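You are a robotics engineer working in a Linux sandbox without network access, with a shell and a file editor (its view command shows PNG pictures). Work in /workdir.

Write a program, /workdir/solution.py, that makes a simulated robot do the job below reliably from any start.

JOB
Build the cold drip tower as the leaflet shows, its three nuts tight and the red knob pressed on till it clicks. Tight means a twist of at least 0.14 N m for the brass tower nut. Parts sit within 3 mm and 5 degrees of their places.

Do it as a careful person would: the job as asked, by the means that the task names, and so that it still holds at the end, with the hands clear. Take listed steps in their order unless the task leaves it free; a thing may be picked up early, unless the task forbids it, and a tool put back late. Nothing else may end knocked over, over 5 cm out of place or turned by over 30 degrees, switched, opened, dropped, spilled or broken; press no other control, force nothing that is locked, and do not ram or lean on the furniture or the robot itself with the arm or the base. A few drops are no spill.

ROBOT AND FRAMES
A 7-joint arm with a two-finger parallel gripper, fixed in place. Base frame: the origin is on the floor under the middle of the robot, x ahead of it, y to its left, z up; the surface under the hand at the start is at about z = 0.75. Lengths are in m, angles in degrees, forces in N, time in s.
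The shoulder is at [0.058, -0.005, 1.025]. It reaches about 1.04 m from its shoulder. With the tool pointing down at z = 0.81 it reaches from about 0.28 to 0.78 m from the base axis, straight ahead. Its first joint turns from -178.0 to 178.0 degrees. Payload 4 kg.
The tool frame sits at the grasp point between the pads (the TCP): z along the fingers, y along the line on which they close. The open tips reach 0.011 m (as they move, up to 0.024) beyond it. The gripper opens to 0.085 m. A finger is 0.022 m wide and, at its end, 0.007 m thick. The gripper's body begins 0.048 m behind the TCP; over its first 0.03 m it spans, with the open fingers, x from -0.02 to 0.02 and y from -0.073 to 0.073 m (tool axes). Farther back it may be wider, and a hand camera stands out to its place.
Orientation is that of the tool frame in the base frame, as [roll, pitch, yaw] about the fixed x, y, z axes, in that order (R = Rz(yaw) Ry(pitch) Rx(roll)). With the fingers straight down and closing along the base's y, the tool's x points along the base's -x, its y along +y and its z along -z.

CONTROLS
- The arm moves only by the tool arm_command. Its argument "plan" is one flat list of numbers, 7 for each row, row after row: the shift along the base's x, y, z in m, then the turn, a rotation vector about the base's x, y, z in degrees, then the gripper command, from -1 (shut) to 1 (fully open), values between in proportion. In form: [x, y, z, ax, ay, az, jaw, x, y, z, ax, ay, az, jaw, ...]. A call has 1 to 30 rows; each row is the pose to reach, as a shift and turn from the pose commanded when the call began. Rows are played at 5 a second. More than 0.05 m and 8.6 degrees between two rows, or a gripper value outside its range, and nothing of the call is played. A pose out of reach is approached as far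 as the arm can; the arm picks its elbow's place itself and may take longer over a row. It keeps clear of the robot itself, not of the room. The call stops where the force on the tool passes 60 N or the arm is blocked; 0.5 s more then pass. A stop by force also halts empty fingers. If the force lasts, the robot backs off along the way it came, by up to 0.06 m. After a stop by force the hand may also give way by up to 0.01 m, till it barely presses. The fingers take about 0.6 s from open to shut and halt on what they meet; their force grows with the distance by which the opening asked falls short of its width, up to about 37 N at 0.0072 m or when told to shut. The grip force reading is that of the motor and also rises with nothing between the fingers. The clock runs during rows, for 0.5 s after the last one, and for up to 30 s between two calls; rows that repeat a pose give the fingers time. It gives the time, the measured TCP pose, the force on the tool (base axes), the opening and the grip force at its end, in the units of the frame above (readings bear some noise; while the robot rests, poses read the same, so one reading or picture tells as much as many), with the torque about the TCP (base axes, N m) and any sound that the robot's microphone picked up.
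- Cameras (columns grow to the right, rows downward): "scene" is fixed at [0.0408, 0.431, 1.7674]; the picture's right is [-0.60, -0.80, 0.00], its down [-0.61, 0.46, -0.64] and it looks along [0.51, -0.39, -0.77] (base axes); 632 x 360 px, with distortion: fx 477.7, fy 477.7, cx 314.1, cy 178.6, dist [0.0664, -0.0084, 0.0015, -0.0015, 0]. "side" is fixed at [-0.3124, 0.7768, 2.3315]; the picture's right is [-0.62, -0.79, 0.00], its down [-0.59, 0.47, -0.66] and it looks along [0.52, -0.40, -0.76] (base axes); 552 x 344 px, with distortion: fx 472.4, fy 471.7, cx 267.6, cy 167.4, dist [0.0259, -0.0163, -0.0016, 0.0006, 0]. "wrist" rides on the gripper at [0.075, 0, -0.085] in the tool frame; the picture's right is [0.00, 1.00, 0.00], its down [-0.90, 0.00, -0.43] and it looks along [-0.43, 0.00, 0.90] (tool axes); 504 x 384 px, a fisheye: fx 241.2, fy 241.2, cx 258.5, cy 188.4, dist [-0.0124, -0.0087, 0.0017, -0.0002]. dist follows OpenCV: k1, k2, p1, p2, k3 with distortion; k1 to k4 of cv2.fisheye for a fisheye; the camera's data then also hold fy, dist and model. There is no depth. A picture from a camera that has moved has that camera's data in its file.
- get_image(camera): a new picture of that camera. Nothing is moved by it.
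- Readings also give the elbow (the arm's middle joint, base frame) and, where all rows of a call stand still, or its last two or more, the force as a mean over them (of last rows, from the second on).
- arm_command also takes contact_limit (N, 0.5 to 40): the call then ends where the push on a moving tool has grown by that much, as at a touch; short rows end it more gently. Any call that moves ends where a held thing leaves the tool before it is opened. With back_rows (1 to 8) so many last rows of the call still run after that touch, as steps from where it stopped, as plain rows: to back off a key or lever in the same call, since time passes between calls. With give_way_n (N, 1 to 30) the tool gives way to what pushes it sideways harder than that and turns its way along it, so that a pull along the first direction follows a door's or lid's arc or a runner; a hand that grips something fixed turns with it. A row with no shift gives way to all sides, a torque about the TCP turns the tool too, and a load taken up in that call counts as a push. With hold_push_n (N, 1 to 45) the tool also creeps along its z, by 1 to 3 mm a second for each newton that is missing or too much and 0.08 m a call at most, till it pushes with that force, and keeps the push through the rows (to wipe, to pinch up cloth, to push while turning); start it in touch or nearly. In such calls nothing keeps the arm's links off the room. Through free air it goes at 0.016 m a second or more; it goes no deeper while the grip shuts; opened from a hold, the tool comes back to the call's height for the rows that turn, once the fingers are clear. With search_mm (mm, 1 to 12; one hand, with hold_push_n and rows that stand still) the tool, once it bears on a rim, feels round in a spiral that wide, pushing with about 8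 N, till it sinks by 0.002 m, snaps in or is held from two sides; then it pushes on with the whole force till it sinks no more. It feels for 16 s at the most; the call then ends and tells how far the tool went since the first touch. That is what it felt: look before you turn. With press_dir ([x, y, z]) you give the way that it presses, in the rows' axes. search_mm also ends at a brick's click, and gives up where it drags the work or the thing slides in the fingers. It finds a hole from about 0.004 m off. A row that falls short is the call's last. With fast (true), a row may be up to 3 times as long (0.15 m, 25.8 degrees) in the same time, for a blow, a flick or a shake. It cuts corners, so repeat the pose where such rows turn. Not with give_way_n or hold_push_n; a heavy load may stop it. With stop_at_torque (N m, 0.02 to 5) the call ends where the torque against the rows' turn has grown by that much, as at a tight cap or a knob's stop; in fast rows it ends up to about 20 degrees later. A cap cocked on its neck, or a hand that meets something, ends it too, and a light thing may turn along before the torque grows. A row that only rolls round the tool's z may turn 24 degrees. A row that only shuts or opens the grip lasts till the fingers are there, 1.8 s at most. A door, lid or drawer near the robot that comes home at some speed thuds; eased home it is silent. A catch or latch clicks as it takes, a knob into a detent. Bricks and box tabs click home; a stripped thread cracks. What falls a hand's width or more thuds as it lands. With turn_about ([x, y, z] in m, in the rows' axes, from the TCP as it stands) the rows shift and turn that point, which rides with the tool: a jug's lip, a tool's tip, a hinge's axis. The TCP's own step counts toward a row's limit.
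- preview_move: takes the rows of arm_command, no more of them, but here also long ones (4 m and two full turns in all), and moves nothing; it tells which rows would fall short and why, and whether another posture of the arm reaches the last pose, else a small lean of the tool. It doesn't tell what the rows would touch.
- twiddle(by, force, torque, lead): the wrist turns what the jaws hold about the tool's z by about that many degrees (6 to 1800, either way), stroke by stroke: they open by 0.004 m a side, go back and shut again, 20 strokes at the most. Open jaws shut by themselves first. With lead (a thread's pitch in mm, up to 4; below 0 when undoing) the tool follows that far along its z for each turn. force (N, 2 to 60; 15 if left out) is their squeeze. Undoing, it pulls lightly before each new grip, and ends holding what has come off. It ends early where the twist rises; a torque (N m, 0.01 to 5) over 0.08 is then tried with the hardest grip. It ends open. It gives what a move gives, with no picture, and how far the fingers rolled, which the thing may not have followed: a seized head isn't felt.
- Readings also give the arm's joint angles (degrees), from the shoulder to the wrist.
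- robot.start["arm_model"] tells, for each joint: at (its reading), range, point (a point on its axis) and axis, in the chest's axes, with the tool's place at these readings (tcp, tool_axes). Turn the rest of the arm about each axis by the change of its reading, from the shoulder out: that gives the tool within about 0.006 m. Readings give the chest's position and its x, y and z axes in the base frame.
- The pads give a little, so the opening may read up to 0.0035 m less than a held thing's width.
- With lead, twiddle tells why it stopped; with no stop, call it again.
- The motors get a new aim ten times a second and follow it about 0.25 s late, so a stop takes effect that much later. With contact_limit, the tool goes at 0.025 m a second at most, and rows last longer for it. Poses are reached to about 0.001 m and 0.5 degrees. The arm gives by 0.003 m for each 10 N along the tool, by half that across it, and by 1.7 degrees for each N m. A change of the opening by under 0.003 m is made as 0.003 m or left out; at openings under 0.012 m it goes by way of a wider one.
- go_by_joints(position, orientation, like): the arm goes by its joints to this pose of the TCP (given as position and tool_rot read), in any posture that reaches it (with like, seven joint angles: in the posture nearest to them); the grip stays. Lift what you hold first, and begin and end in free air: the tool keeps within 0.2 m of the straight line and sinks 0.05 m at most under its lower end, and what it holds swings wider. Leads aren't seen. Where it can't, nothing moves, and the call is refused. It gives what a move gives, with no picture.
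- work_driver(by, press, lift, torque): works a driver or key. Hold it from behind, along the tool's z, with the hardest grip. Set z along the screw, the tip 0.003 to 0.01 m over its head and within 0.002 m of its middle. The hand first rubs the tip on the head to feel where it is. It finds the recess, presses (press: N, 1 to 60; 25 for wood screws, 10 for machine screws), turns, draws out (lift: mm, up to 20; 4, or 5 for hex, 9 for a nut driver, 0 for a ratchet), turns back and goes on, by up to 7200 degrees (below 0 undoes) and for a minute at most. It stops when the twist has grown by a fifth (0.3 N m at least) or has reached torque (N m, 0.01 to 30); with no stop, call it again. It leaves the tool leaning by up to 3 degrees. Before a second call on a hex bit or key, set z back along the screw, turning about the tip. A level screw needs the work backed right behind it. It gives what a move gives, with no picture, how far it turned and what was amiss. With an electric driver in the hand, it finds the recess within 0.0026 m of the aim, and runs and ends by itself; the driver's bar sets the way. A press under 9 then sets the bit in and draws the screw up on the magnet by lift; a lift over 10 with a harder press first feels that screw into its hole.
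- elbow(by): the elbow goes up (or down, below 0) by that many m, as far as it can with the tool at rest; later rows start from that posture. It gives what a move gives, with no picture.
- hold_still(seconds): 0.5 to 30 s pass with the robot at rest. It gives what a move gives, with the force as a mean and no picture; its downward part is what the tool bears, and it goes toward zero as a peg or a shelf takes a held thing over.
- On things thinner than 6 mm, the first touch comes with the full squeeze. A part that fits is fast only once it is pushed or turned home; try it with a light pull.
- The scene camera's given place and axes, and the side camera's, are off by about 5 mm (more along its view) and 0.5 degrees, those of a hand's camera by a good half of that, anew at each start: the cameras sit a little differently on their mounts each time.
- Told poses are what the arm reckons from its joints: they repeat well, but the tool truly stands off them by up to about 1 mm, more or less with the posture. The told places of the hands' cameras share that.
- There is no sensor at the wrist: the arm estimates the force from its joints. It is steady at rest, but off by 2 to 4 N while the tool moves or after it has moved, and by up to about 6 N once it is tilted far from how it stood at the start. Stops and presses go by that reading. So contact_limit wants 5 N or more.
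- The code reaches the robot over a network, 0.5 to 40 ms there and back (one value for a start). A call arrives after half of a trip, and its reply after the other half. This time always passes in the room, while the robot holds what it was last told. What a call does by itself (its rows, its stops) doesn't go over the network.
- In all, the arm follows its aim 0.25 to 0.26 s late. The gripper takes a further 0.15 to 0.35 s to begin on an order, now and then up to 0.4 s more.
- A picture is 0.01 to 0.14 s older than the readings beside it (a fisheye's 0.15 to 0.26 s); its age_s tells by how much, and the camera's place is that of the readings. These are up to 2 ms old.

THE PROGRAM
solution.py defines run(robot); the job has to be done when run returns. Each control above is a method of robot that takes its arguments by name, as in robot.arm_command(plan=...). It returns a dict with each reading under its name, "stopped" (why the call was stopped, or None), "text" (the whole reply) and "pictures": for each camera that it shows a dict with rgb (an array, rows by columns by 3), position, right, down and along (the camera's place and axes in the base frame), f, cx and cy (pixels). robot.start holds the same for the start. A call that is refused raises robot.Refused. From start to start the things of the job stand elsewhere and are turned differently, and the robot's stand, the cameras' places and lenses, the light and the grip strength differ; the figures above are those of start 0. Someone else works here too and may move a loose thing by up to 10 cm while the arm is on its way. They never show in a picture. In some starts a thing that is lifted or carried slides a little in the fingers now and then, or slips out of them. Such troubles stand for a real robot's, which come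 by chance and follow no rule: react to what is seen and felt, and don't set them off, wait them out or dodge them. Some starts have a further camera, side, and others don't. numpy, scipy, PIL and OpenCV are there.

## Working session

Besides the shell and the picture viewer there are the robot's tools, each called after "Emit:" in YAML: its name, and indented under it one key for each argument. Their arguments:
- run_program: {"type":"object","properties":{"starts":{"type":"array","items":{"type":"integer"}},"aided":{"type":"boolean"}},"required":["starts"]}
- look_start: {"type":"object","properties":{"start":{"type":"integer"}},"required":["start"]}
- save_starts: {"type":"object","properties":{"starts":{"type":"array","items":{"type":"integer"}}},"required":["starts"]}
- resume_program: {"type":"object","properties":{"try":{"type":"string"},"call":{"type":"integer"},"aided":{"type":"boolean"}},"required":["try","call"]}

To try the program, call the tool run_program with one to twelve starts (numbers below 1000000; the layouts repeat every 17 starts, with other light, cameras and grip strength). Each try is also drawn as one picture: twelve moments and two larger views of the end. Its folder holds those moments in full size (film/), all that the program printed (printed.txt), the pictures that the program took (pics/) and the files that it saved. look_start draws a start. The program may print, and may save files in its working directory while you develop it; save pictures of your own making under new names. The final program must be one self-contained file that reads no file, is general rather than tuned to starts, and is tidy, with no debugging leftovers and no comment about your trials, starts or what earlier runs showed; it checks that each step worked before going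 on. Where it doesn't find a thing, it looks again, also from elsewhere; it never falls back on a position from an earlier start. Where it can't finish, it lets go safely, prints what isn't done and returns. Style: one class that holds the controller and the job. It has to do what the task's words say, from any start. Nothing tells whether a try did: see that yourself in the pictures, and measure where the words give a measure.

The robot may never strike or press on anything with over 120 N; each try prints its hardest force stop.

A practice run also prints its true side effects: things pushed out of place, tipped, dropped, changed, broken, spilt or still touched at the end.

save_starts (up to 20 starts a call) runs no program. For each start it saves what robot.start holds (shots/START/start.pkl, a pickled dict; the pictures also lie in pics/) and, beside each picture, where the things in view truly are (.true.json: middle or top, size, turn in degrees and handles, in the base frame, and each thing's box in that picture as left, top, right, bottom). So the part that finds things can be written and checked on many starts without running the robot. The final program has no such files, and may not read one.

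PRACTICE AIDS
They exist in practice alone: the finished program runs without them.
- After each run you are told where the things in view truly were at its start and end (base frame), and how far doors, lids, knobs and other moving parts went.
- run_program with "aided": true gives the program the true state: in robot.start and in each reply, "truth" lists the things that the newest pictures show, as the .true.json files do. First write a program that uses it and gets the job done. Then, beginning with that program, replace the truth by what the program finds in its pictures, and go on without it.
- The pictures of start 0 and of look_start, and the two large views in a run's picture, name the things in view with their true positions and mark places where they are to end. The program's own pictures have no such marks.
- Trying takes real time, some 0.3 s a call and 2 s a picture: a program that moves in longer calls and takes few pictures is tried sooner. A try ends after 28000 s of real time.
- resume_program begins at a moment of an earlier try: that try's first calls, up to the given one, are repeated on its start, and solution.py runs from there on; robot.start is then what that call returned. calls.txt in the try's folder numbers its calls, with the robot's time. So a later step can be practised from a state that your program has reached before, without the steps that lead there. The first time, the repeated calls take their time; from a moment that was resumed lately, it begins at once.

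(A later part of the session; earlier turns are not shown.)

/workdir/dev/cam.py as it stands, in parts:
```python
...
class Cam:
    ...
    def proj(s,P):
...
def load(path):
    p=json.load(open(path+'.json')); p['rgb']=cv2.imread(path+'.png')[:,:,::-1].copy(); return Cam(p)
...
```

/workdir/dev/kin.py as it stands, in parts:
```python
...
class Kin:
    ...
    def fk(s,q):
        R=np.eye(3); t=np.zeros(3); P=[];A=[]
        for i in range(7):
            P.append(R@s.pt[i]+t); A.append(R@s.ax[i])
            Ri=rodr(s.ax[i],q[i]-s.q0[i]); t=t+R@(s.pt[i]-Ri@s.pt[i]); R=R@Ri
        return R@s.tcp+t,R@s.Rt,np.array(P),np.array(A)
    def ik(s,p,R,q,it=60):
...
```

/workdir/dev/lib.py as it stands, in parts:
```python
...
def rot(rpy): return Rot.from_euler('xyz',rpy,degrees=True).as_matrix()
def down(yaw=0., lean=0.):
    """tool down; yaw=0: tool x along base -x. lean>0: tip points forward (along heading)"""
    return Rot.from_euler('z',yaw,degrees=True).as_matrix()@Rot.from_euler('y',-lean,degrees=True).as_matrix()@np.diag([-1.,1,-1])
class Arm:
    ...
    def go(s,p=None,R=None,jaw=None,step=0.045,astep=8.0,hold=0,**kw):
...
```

Emit:
run_program:
  starts: [0]

```text
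start 0: the program ran to its end; ended at 29 s after 16 calls; force stops 0; side effects: none; picture: runs/006_start0/film.png
truly, at the start (base frame, m): tower base middle [0.655, -0.029, 0.877], turned -90.0 degrees; wooden pillar middle [0.491, 0.282, 0.81], turned -86.0 degrees; wooden pillar middle [0.543, 0.285, 0.81], turned -86.0 degrees; wooden pillar middle [0.494, 0.232, 0.81], turned -86.0 degrees; ring shelf middle [0.709, 0.169, 0.756], turned 1.0 degrees; wooden pillar middle [0.546, 0.235, 0.81], turned -86.0 degrees; wooden pillar middle [0.498, 0.182, 0.81], turned -86.0 degrees; wooden pillar middle [0.55, 0.185, 0.81], turned -86.0 degrees; ring shelf middle [0.883, 0.308, 0.756], turned -63.0 degrees; banded carafe middle [0.804, 0.046, 0.785], turned 158.0 degrees; carafe funnel middle [0.446, -0.01, 0.758], turned 152.0 degrees; amber grounds glass middle [0.502, -0.301, 0.781], turned -12.0 degrees; steel filter middle [0.379, -0.431, 0.777], turned -137.0 degrees; spreader dish middle [0.492, -0.166, 0.757], turned -172.0 degrees; blue water glass middle [0.723, -0.485, 0.789], turned 110.0 degrees; valve needle middle [0.527, 0.136, 0.812], turned -86.0 degrees
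truly, at the end (base frame, m): tower base middle [0.655, -0.029, 0.877], turned -90.0 degrees; wooden pillar middle [0.491, 0.282, 0.81], turned -86.0 degrees; wooden pillar middle [0.543, 0.285, 0.81], turned -86.0 degrees; wooden pillar middle [0.494, 0.232, 0.81], turned -86.0 degrees; ring shelf middle [0.709, 0.169, 0.756], turned 1.0 degrees; wooden pillar middle [0.546, 0.235, 0.81], turned -86.0 degrees; wooden pillar middle [0.498, 0.182, 0.81], turned -86.0 degrees; wooden pillar middle [0.55, 0.185, 0.81], turned -86.0 degrees; ring shelf middle [0.883, 0.308, 0.756], turned -63.0 degrees; banded carafe middle [0.804, 0.046, 0.785], turned 158.0 degrees; carafe funnel middle [0.446, -0.01, 0.758], turned 152.0 degrees; amber grounds glass middle [0.502, -0.301, 0.781], turned -12.0 degrees; spreader dish middle [0.492, -0.166, 0.757], turned -172.0 degrees; blue water glass middle [0.723, -0.485, 0.789], turned 110.0 degrees; valve needle middle [0.527, 0.136, 0.812], turned -86.0 degrees; wooden lid middle [0.677, -0.239, 0.758], turned 154.0 degrees
clock: 8.3
position: [0.3107, 0.3396, 1.4465]
tool_rot: [-90.0, -40.1, -37.2]
ft_force: [-3.1, 0.6, -3.2]
moment: [0.25, -0.25, -0.24]
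opening: 0.0851
grasp_force: 0.1
joint angles: [48.8, -28.0, -2.4, 108.8, -11.8, 9.3, -39.4]
elbow: [-0.0661, -0.153, 1.396]
chest position: [0.0, 0.0001, 1.0248]
chest axes: [[1.0, 0.0, 0.0], [0.0, 1.0, 0.0], [0.0, 0.0, 1.0]] 2.3514184951782227
0.0619 3.345118761062622
3.859231472015381
clock: 13.5
position: [0.3103, 0.34, 1.4454]
tool_rot: [90.2, -50.0, 142.7]
ft_force: [-1.1, 1.0, -3.7]
moment: [0.39, -0.24, -0.01]
opening: 0.0619
grasp_force: 0.0
joint angles: [59.6, -28.1, 1.6, 108.9, 30.2, 10.6, 11.0]
elbow: [-0.036, -0.1729, 1.3959]
chest position: [0.0, 0.0001, 1.0248]
chest axes: [[1.0, 0.0, 0.0], [0.0, 1.0, 0.0], [0.0, 0.0, 1.0]] 5.280937194824219
0.0851 6.110708475112915
6.750949144363403
0.0619 7.6770851612091064
8.171786308288574
0.0186 9.165748119354248
9.679728746414185
0.0 10.785783052444458
11.298723459243774
clock: 26.9
position: [0.3108, 0.3399, 1.4459]
tool_rot: [-89.8, 50.1, -36.9]
ft_force: [-2.5, 0.8, -2.0]
moment: [0.09, -0.04, -0.12]
opening: 0.0
grasp_force: 29.8
joint angles: [30.8, -28.7, -8.8, 108.8, -60.4, 16.6, -85.1]
elbow: [-0.1111, -0.109, 1.393]
chest position: [0.0, 0.0001, 1.0248]
chest axes: [[1.0, 0.0, 0.0], [0.0, 1.0, 0.0], [0.0, 0.0, 1.0]] 14.465757608413696
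0.0623 15.586076021194458
16.066304683685303
```

```bash
cd /workdir/dev; cat > hand.py <<'EOF'
from cam import *
from lib import rot
log=pickle.load(open('../runs/006_start0/log.pkl','rb'))
out=[]
for name,p,rpy,op,pic in log:
    c=Cam(pic); R=rot(rpy); p=np.array(p)
    s=3000
    zz=np.arange(0.04,-0.26,-1/s); tt=np.arange(-0.1,0.11,1/s)
    Z,T=np.meshgrid(zz,tt)
    L=np.stack([T,0*T,Z],-1) if name=='y' else np.stack([0*T,T,Z],-1)
    uv=c.proj(p+L@R.T).astype(np.float32)
    im=cv2.remap(c.rgb[:,:,::-1].copy(),uv[...,0],uv[...,1],cv2.INTER_CUBIC)
    im=((im/255.)**0.6*255).astype(np.uint8)
    for z in np.arange(0.04,-0.26,-0.02):
        x=int((0.04-z)*s); cv2.line(im,(x,0),(x,im.shape[0]),(0,255,255) if abs(z)<1e-6 else (0,160,0),1); cv2.putText(im,'%d'%round(z*1000),(x+2,12),0,0.45,(0,0,255),1)
    for t in np.arange(-0.1,0.11,0.02):
        y=int((t+0.1)*s); cv2.line(im,(0,y),(im.shape[1],y),(0,255,255) if abs(t)<1e-6 else (0,160,0),1); cv2.putText(im,'%d'%round(t*1000),(2,y+14),0,0.45,(0,0,255),1)
    out.append(im)
cv2.imwrite('../tmp/m.png',np.vstack([np.hstack(out[r*2:r*2+2]) for r in range(3)]))
EOF
python3 hand.py
```

```text
(no output)
```

View /workdir/tmp/m.png

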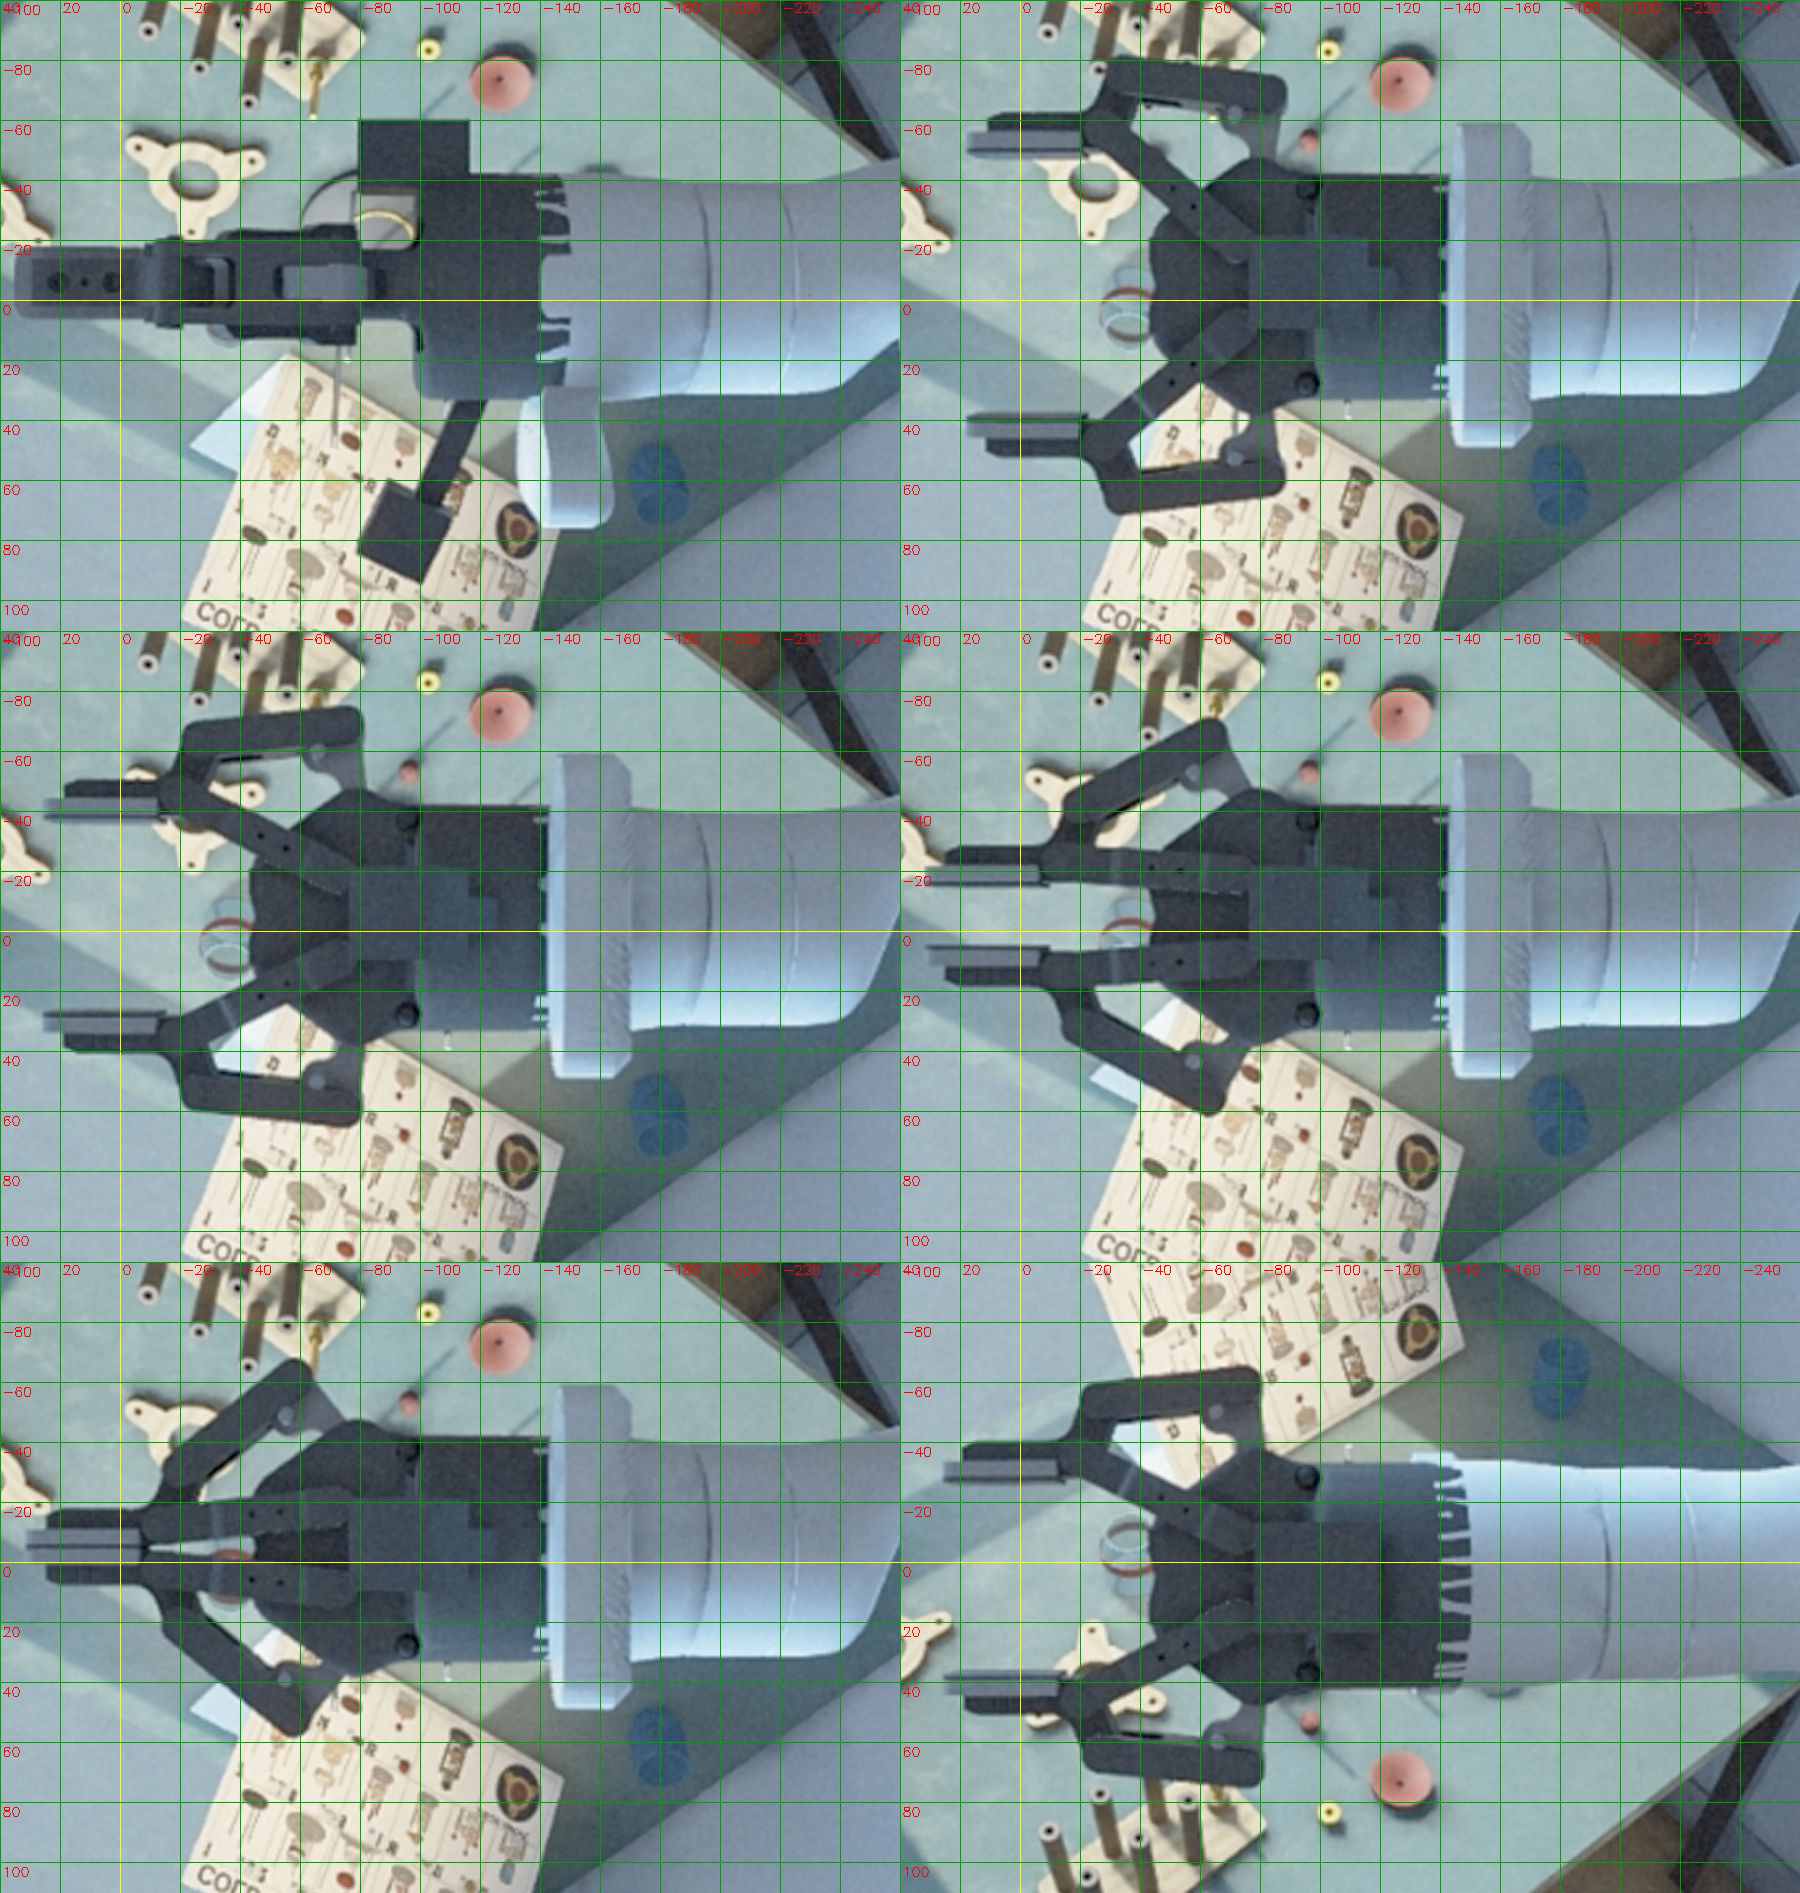

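```bash
cd /workdir/dev; cat > ortho.py <<'EOF'
from cam import *
import sys
def ortho(c,ctr,z,half,s,gamma=1.0,grid=0.01):
    t=np.arange(-half,half,1/s); X,Y=np.meshgrid(-t,-t,indexing='ij')
    uv=c.proj(np.stack([X+ctr[0],Y+ctr[1],0*X+z],-1)).astype(np.float32)
    im=cv2.remap(c.rgb[:,:,::-1].copy(),uv[...,0],uv[...,1],cv2.INTER_CUBIC)
    im=((im/255.)**gamma*255).astype(np.uint8)
    if grid:
        for g in np.arange(-int(half/grid),int(half/grid)+1)*grid:
            k=int(round((g+half)*s))
            for g2 in np.arange(-int(half/grid),int(half/grid)+1)*grid:
                k2=int(round((g2+half)*s)); cv2.circle(im,(k,k2),1,(0,0,255) if abs(g)<1e-6 or abs(g2)<1e-6 else (255,0,255),-1)
    return im
if __name__=='__main__':
    L=lambda n:load('../runs/005_start0/pics/%03d_wrist'%n)
    a=ortho(L(55),[0.709,0.169],0.762,0.09,5000,1.5)
    b=ortho(L(59),[0.655,-0.029],0.764,0.09,5000)
    c=ortho(L(53),[0.52,0.21],0.86,0.09,5000)
    d=ortho(L(59),[0.655,-0.029],1.004,0.09,5000)
    cv2.imwrite('../tmp/m.png',np.vstack([np.hstack([a,b]),np.hstack([c,d])]))
EOF
python3 ortho.py
```

```text
(no output)
```

View /workdir/tmp/m.png

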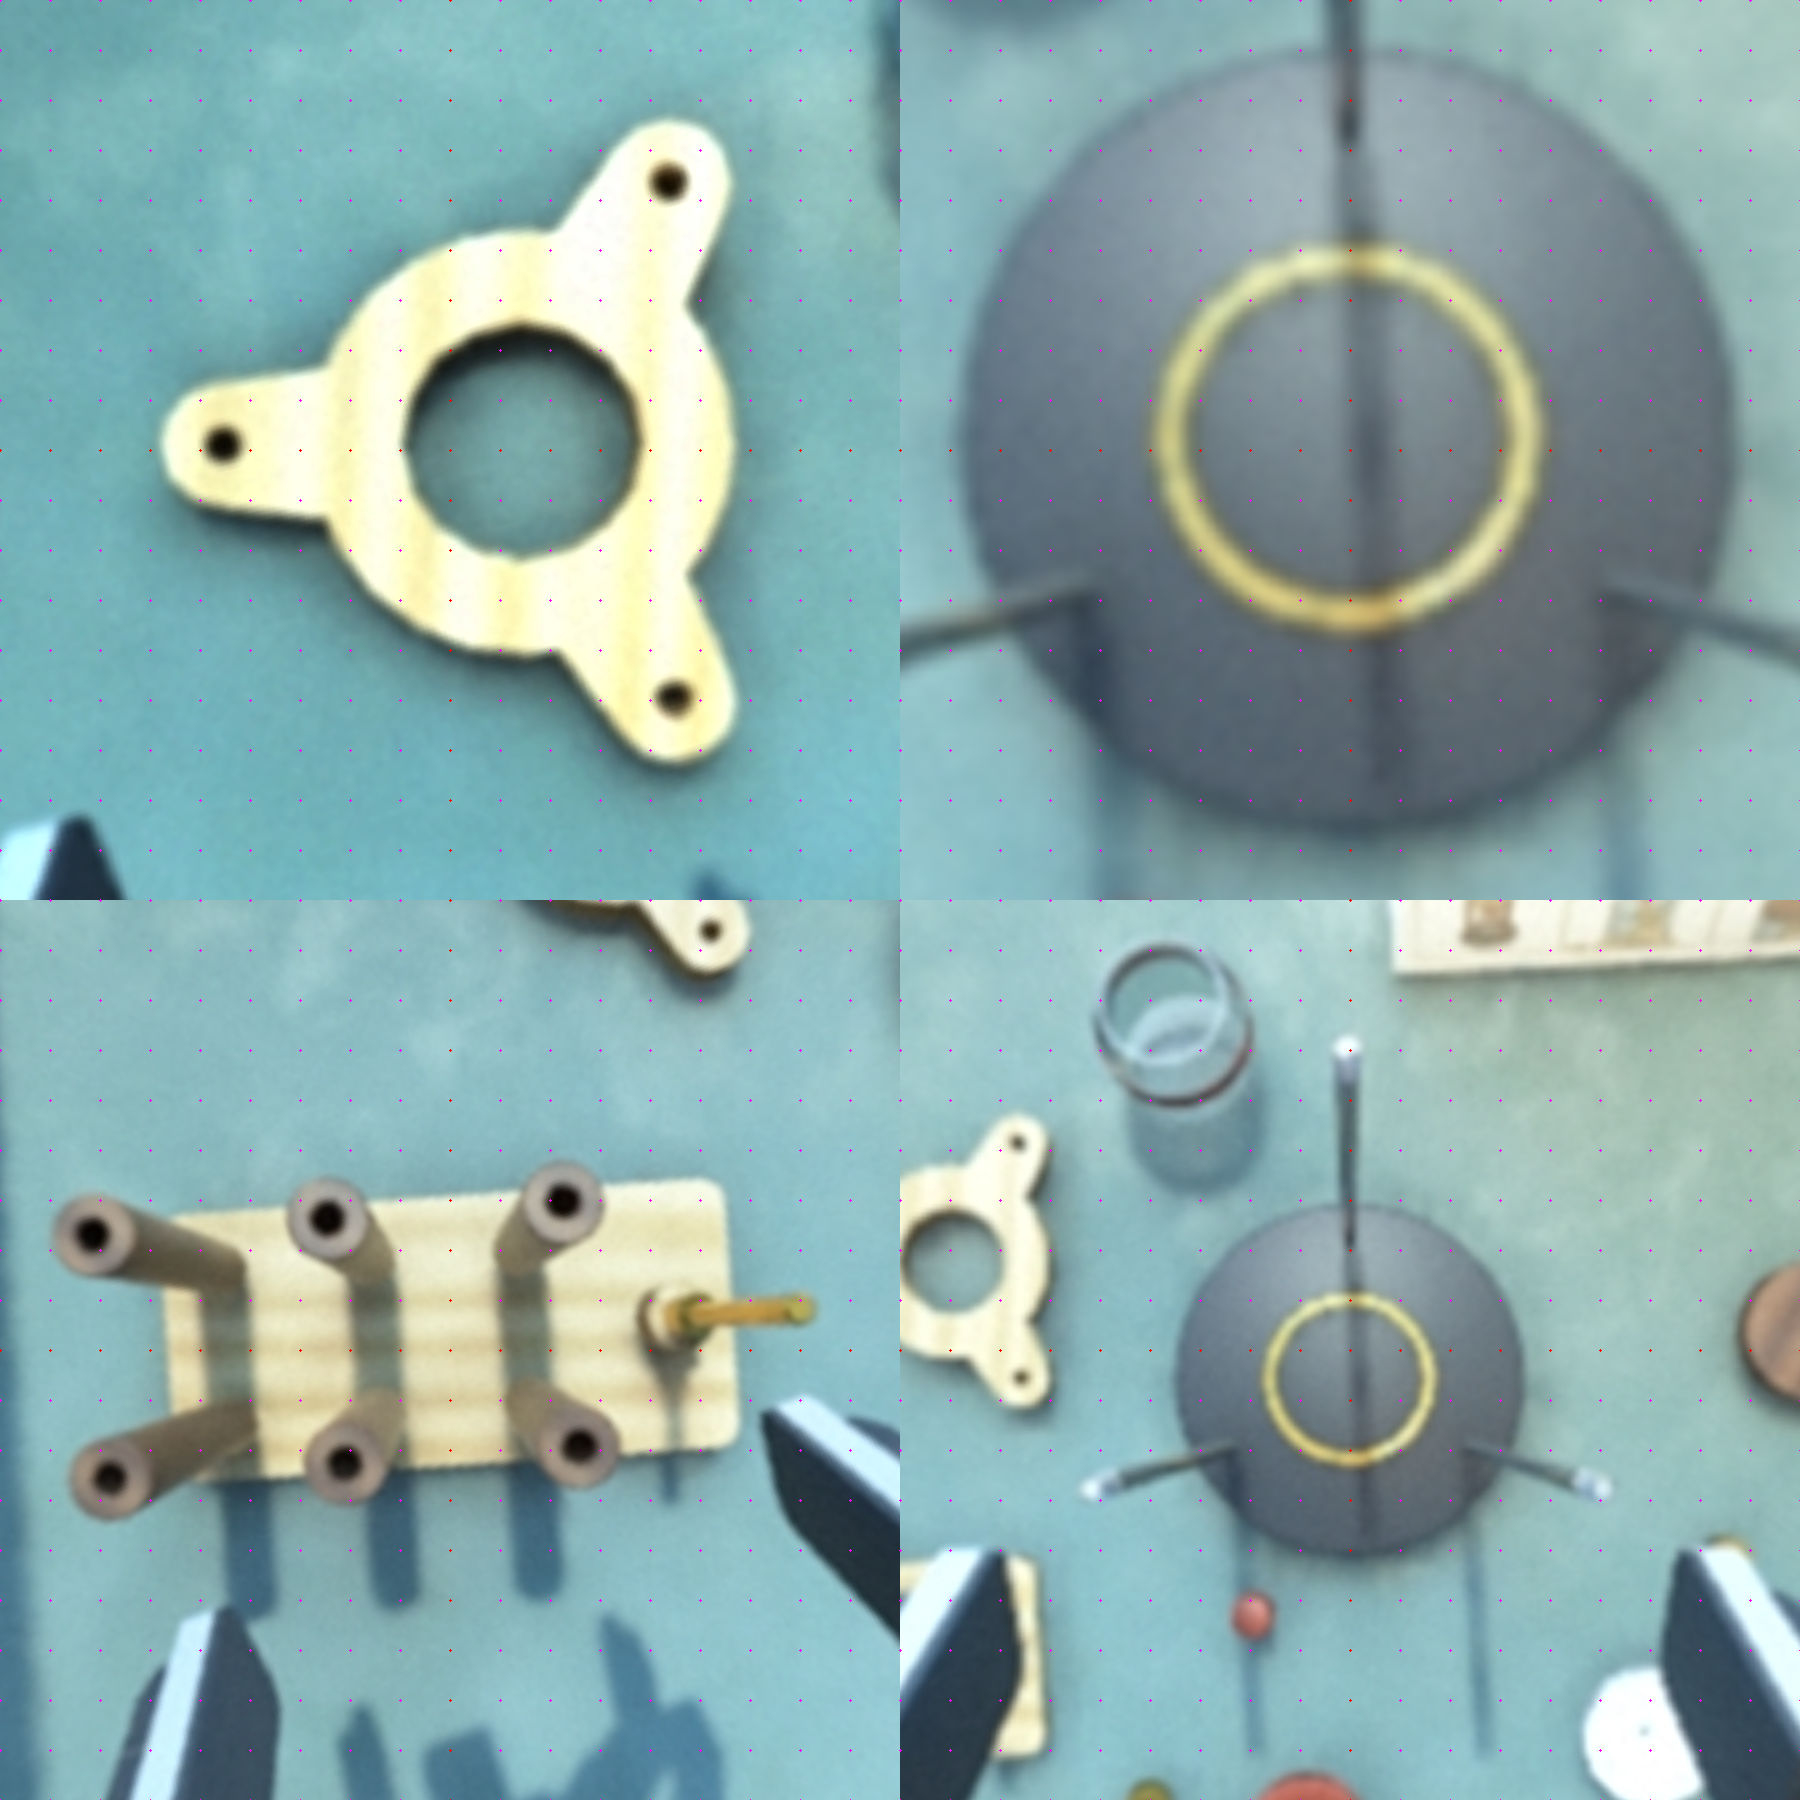

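```bash
cd /workdir; cat > solution.py <<'EOF'
import sys, os, time, pickle
sys.path.insert(0,'/workdir/dev')
from lib import *
FL=np.diag([-1.,-1,1])
def sh(tag,o): print(tag,o['position'],o['ft_force'],o['moment'],o['opening'],o['grasp_force'],o['joint angles'],o['stopped'])
def run(robot):
    a=Arm(robot)
    C=np.array([0.655,-0.029]); ang=np.radians(240); rod=C+0.062*np.array([np.cos(ang),np.sin(ang)])
    a.go([0.5,-0.28,1.0],down(90,0))
    R=down(60,70)@FL
    a.go([0.55,-0.2,0.95],down(170,20))
    a.go(np.r_[rod,0.84]-R[:,2]*0.06,R,jaw=-0.2); sh('pre',a.last)
    a.go(np.r_[rod,0.84]-R[:,2]*0.01,R,hold=3); sh('at',a.last)
    a.pic()
    a.go(jaw=-1,hold=4); sh('grip',a.last)
    sh('still',robot.hold_still(seconds=1))
    a.go(a.p+[0,0,0.004],step=0.002,hold=3); sh('up',a.last)
    a.go(a.p+[0,0,0.01],step=0.002,hold=3); sh('up',a.last)
    a.pic('scene');a.pic()
    a.go(a.p+[0,0,-0.014],step=0.002,hold=3); sh('dn',a.last)
    for i in range(4):
        a.go(a.p+[-0.008,-0.018,0],step=0.004); sh('drag',a.last)
    a.go(jaw=-0.2,hold=3); sh('open',a.last)
    a.go(a.p-R[:,2]*0.08)
    a.pic('scene')
EOF
```

```text
(no output)
```

Emit:
run_program:
  starts: [0]
  aided: true

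```text
start 0: the program ran to its end; ended at 31 s after 19 calls; force stops 0; side effects: none; picture: runs/007_start0/film.png
truly, at the start (base frame, m): tower base middle [0.655, -0.029, 0.877], turned -90.0 degrees; wooden pillar middle [0.491, 0.282, 0.81], turned -86.0 degrees; wooden pillar middle [0.543, 0.285, 0.81], turned -86.0 degrees; wooden pillar middle [0.494, 0.232, 0.81], turned -86.0 degrees; ring shelf middle [0.709, 0.169, 0.756], turned 1.0 degrees; wooden pillar middle [0.546, 0.235, 0.81], turned -86.0 degrees; wooden pillar middle [0.498, 0.182, 0.81], turned -86.0 degrees; wooden pillar middle [0.55, 0.185, 0.81], turned -86.0 degrees; ring shelf middle [0.883, 0.308, 0.756], turned -63.0 degrees; banded carafe middle [0.804, 0.046, 0.785], turned 158.0 degrees; carafe funnel middle [0.446, -0.01, 0.758], turned 152.0 degrees; amber grounds glass middle [0.502, -0.301, 0.781], turned -12.0 degrees; steel filter middle [0.379, -0.431, 0.777], turned -137.0 degrees; spreader dish middle [0.492, -0.166, 0.757], turned -172.0 degrees; blue water glass middle [0.723, -0.485, 0.789], turned 110.0 degrees; valve needle middle [0.527, 0.136, 0.812], turned -86.0 degrees
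truly, at the end (base frame, m): tower base middle [0.625, -0.086, 0.877], turned -87.0 degrees; wooden pillar middle [0.491, 0.282, 0.81], turned -86.0 degrees; wooden pillar middle [0.543, 0.285, 0.81], turned -86.0 degrees; wooden pillar middle [0.494, 0.232, 0.81], turned -86.0 degrees; ring shelf middle [0.709, 0.169, 0.756], turned 1.0 degrees; wooden pillar middle [0.546, 0.235, 0.81], turned -86.0 degrees; wooden pillar middle [0.498, 0.182, 0.81], turned -86.0 degrees; wooden pillar middle [0.55, 0.185, 0.81], turned -86.0 degrees; ring shelf middle [0.883, 0.308, 0.756], turned -63.0 degrees; banded carafe middle [0.804, 0.046, 0.785], turned 158.0 degrees; carafe funnel middle [0.446, -0.01, 0.758], turned 152.0 degrees; amber grounds glass middle [0.502, -0.301, 0.781], turned -12.0 degrees; steel filter middle [0.379, -0.431, 0.777], turned -137.0 degrees; spreader dish middle [0.492, -0.166, 0.757], turned -172.0 degrees; blue water glass middle [0.723, -0.485, 0.789], turned 110.0 degrees; valve needle middle [0.527, 0.136, 0.812], turned -86.0 degrees
pre [0.5959, -0.1321, 0.8602] [-2.5, -0.1, -2.4] [0.25, -0.27, -0.23] 0.0334 0.0 [-75.2, 83.0, -65.7, 83.0, -2.9, 51.5, 104.2] None
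at [0.6192, -0.0909, 0.8432] [-2.8, -0.3, -3.1] [0.33, -0.31, -0.14] 0.0334 0.1 [-70.8, 84.7, -65.5, 84.4, -3.0, 45.8, 104.2] None
grip [0.6194, -0.0911, 0.8432] [-1.8, -0.8, -3.2] [0.32, -0.26, -0.18] 0.0057 35.8 [-70.8, 84.7, -65.5, 84.3, -3.0, 45.8, 104.2] None
still [0.6194, -0.0911, 0.8432] [-1.4, -1.1, -3.2] [0.32, -0.34, -0.17] 0.0057 36.0 [-70.8, 84.7, -65.5, 84.3, -3.0, 45.8, 104.2] None
up [0.6199, -0.0901, 0.8446] [-1.5, 1.1, -15.0] [0.09, -0.24, -0.31] 0.0057 35.8 [-70.6, 84.0, -65.3, 84.6, -2.9, 45.6, 103.7] None
up [0.6197, -0.0902, 0.8537] [-3.1, 1.7, -16.2] [-0.14, -0.12, -0.37] 0.0057 35.9 [-70.7, 83.1, -65.7, 84.9, -3.3, 45.7, 103.1] None
dn [0.6189, -0.0939, 0.8478] [-7.5, -3.5, -0.3] [0.15, -0.1, -0.12] 0.0057 35.8 [-71.1, 84.8, -65.8, 84.1, -3.2, 46.4, 104.2] None
drag [0.6134, -0.1012, 0.8437] [2.9, 10.8, -7.2] [0.1, -0.27, -0.39] 0.0057 36.3 [-71.7, 84.9, -65.4, 83.3, -2.7, 48.1, 104.6] None
drag [0.6048, -0.1189, 0.8434] [1.8, 8.8, -6.8] [0.25, -0.29, -0.04] 0.0057 36.7 [-73.1, 85.0, -65.2, 81.8, -2.4, 51.0, 105.0] None
drag [0.5967, -0.1372, 0.8431] [-0.1, 9.6, -6.5] [0.3, -0.34, -0.35] 0.0057 36.0 [-74.4, 85.0, -65.0, 80.2, -2.1, 53.8, 105.4] None
drag [0.5894, -0.1545, 0.8429] [1.9, 10.2, -5.8] [0.01, 0.03, -0.05] 0.0061 35.9 [-75.5, 85.1, -64.7, 78.3, -1.8, 56.7, 105.8] None
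open [0.5894, -0.1545, 0.8429] [-1.6, 1.5, -1.2] [-0.01, 0.04, -0.13] 0.0338 0.0 [-75.5, 85.1, -64.8, 78.3, -1.8, 56.6, 105.8] None
```

```bash
cd /workdir/dev; cat > top.py <<'EOF'
from cam import *
out=[]
for i in range(17):
    st=pickle.load(open(f'../shots/{i}/start.pkl','rb'))
    s=260; X,Y=np.meshgrid(np.arange(1.2,-0.3,-1/s),np.arange(0.65,-1.15,-1/s),indexing='ij')
    P=np.stack([X,Y,0*X+0.75],-1); im=np.zeros(X.shape+(3,),np.uint8)
    for cam in ('side','scene'):
        c=Cam(st['pictures'][cam]); uv=c.proj(P).astype(np.float32); h,w=c.rgb.shape[:2]
        ok=(uv[...,0]>0)&(uv[...,0]<w-1)&(uv[...,1]>0)&(uv[...,1]<h-1)&((P-c.pos)@c.R[2]>0.3)
        im[ok]=cv2.remap(c.rgb[:,:,::-1].copy(),uv[...,0],uv[...,1],cv2.INTER_LINEAR)[ok]
    im=((im/255.)**0.75*255).astype(np.uint8)
    o=(int(0.65*s),int((1.2-0.06)*s))
    for r in (0.01,0.57,0.75): cv2.circle(im,o,int(r*s),(0,255,255),1)
    cv2.putText(im,str(i),(5,20),0,0.7,(0,0,255),2); out.append(im)
out+= [0*im]*3
cv2.imwrite('../tmp/m.png',np.vstack([np.hstack(out[r*4:r*4+4]) for r in range(5)]))
EOF
python3 top.py
```

```text
(no output)
```

View /workdir/tmp/m.png

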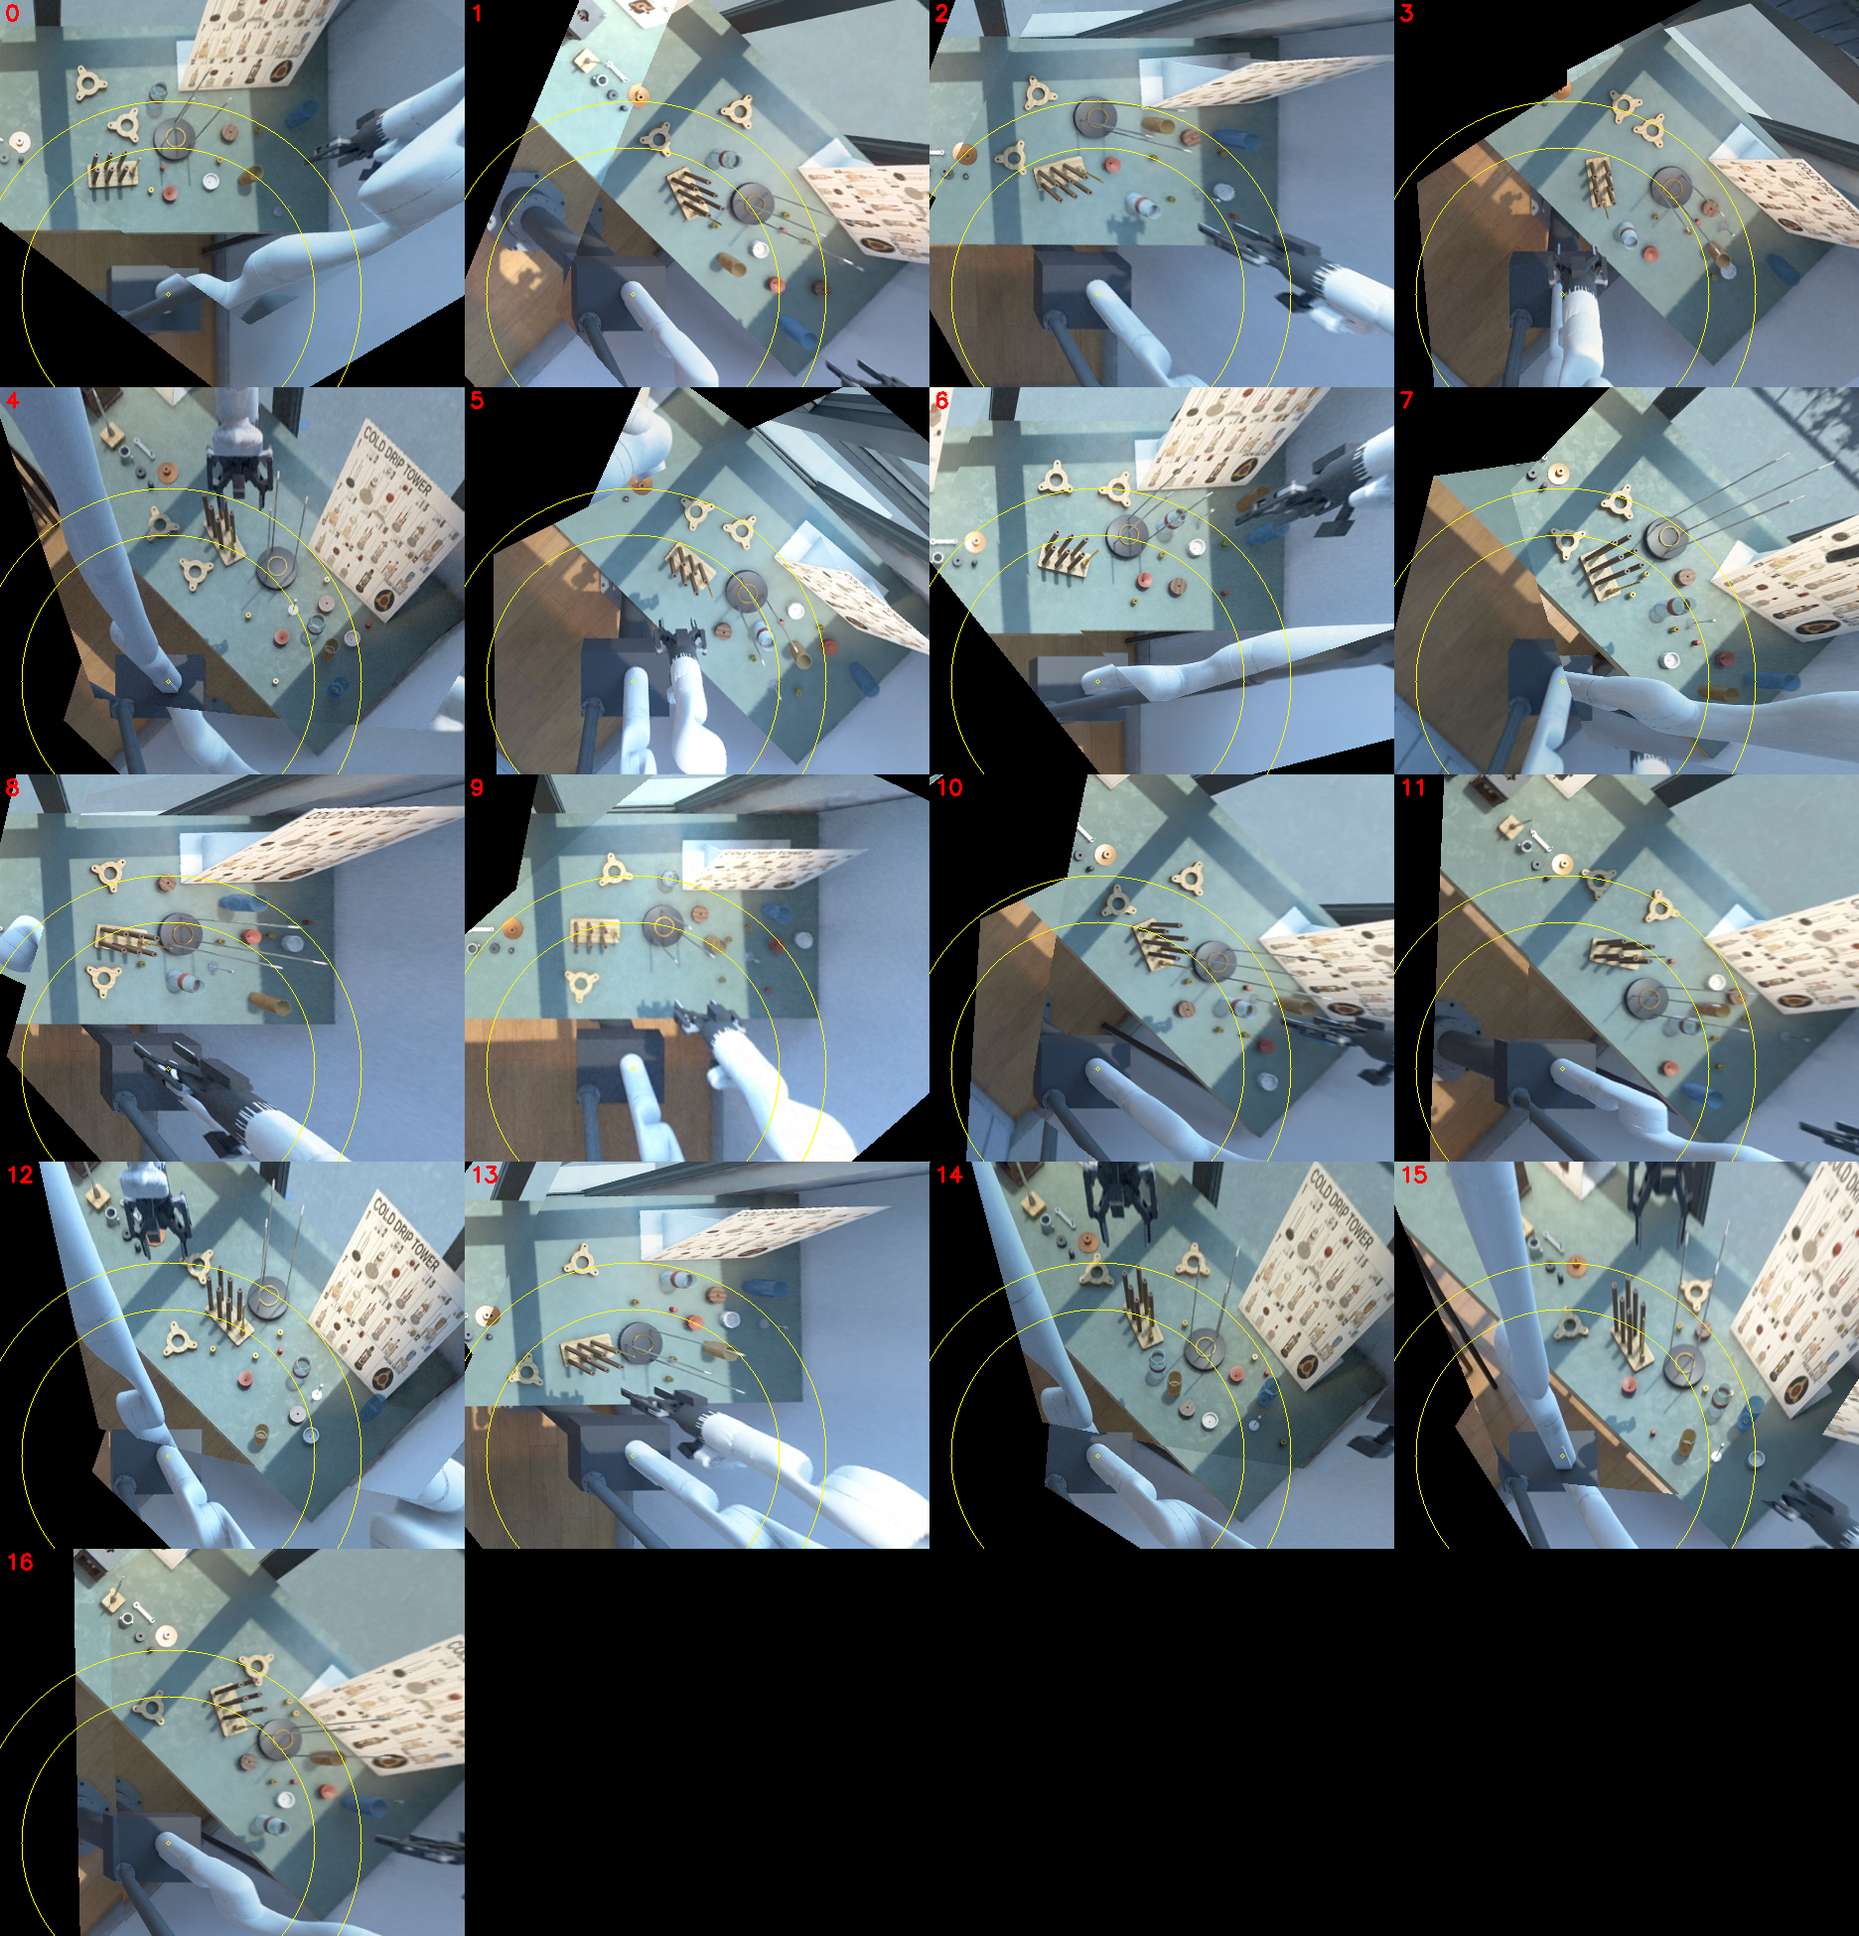

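```bash
cd /workdir/dev; cat > ikchk.py <<'EOF'
from kin import *
from lib import down
st=pickle.load(open('../shots/0/start.pkl','rb')); k=Kin(st)
seq=[[-23.4, 18.2, 23.6, 79.5, -7.3, 83.7, -133.3],[-29.4, 29.5, 6.0, 57.3, -2.7, 93.3, -55.5],[-33.4, 37.6, -9.2, 43.5, 5.6, 99.3, 17.1],[-66.6, 34.8, -47.9, 90.0, -27.1, 14.0, 60.0],
[-52.1, 89.0, -74.8, 41.4, -6.3, 11.8, 86.2],[-53.1, 87.9, -76.6, 61.8, -5.1, -7.5, 85.5],[-52.0, 88.4, -78.0, 66.2, -2.1, -3.5, 84.9],[-48.2, 88.8, -78.2, 60.0, -3.8, 14.0, 89.0],[-53.1, 89.9, -74.3, 69.8, -2.3, 8.9, 88.9],[-56.6, 89.4, -73.9, 74.7, -3.0, -6.8, 86.1],[-58.1, 89.8, -74.1, 70.6, -7.1, -11.4, 88.4],[-58.2, 90.1, -71.8, 52.4, -6.1, 7.0, 86.6],[-59.1, 83.2, -57.6, 60.2, -9.6, 5.5, 78.3]]
seq=np.radians(seq)
for a,b in zip(seq[:-1],seq[1:]):
    p0,R0,_,_=k.fk(a); p1,R1,_,_=k.fk(b); rv=Rot.from_matrix(R1@R0.T).as_rotvec(); q=a.copy()
    for t in np.linspace(0,1,40)[1:]:
        q,e=k.ik(p0+(p1-p0)*t,Rot.from_rotvec(rv*t).as_matrix()@R0,q)
    print(np.degrees(q).round(0),np.degrees(b).round(0))
EOF
python3 ikchk.py
```

```text
[-30.  30.   5.  57.  -2.  93. -56.] [-29.  30.   6.  57.  -3.  93. -56.]
[-34.  38. -10.  43.   6.  99.  17.] [-33.  38.  -9.  44.   6.  99.  17.]
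[-66.  35. -47.  90. -29.  14.  61.] [-67.  35. -48.  90. -27.  14.  60.]
[-52.  89. -74.  41.  -9.  12.  88.] [-52.  89. -75.  41.  -6.  12.  86.]
[-53.  88. -77.  62.  -6.  -8.  87.] [-53.  88. -77.  62.  -5.  -7.  86.]
[-52.  88. -78.  66.  -4.  -4.  87.] [-52.  88. -78.  66.  -2.  -4.  85.]
[-48.  89. -79.  60.  -1.  14.  87.] [-48.  89. -78.  60.  -4.  14.  89.]
[-53.  90. -74.  70.  -3.   9.  89.] [-53.  90. -74.  70.  -2.   9.  89.]
[-57.  89. -74.  75.  -4.  -7.  87.] [-57.  89. -74.  75.  -3.  -7.  86.]
[-58.  89. -73.  71.  -4. -11.  85.] [-58.  90. -74.  71.  -7. -11.  88.]
[-58.  90. -71.  52.  -8.   7.  88.] [-58.  90. -72.  52.  -6.   7.  87.]
[-59.  83. -58.  60. -10.   6.  79.] [-59.  83. -58.  60. -10.   6.  78.]
```

```bash
cd /workdir; cat > solution.py <<'EOF'
import sys, os, time, pickle
sys.path.insert(0,'/workdir/dev')
from lib import *
from kin import Kin
FL=np.diag([-1.,-1,1])
def rpy(R): return [float(v) for v in Rot.from_matrix(R).as_euler('xyz',degrees=True)]
def run(robot):
    a=Arm(robot); k=Kin(robot.start)
    T=[t for t in robot.start['truth'] if t['name']=='tower base'][0]['centre']
    az0=np.degrees(np.arctan2(T[1],T[0]-0.06))
    a.go([a.p[0],a.p[1],1.12],jaw=-0.9)
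    log=[]
    for az in az0+np.array([50,30,10,-10,-30,-50]):
        p=np.array([0.06+0.5*np.cos(np.radians(az)),0.5*np.sin(np.radians(az)),1.08]); R=down(az,25)@FL
        q,e=k.ik(p,R,np.radians([az,10,0,90,0,60,0]))
        try: o=robot.go_by_joints(position=[float(v) for v in p],orientation=rpy(R),like=[float(v) for v in np.degrees(q)])
        except robot.Refused as e: print(e); continue
        if not log: print(o['clock'],np.degrees(q).round(1),o['joint angles'],p.round(4),o['position'])
        o=robot.hold_still(seconds=0.5)
        r=robot.get_image(camera='wrist')
        log.append(dict(position=o['position'],tool_rot=o['tool_rot'],opening=o['opening'],pic=r['pictures']['wrist'],truth=r['truth']))
    print(list(r.keys()))
    pickle.dump(dict(start=robot.start,log=log),open('log.pkl','wb'))
EOF
```

```text
(no output)
```

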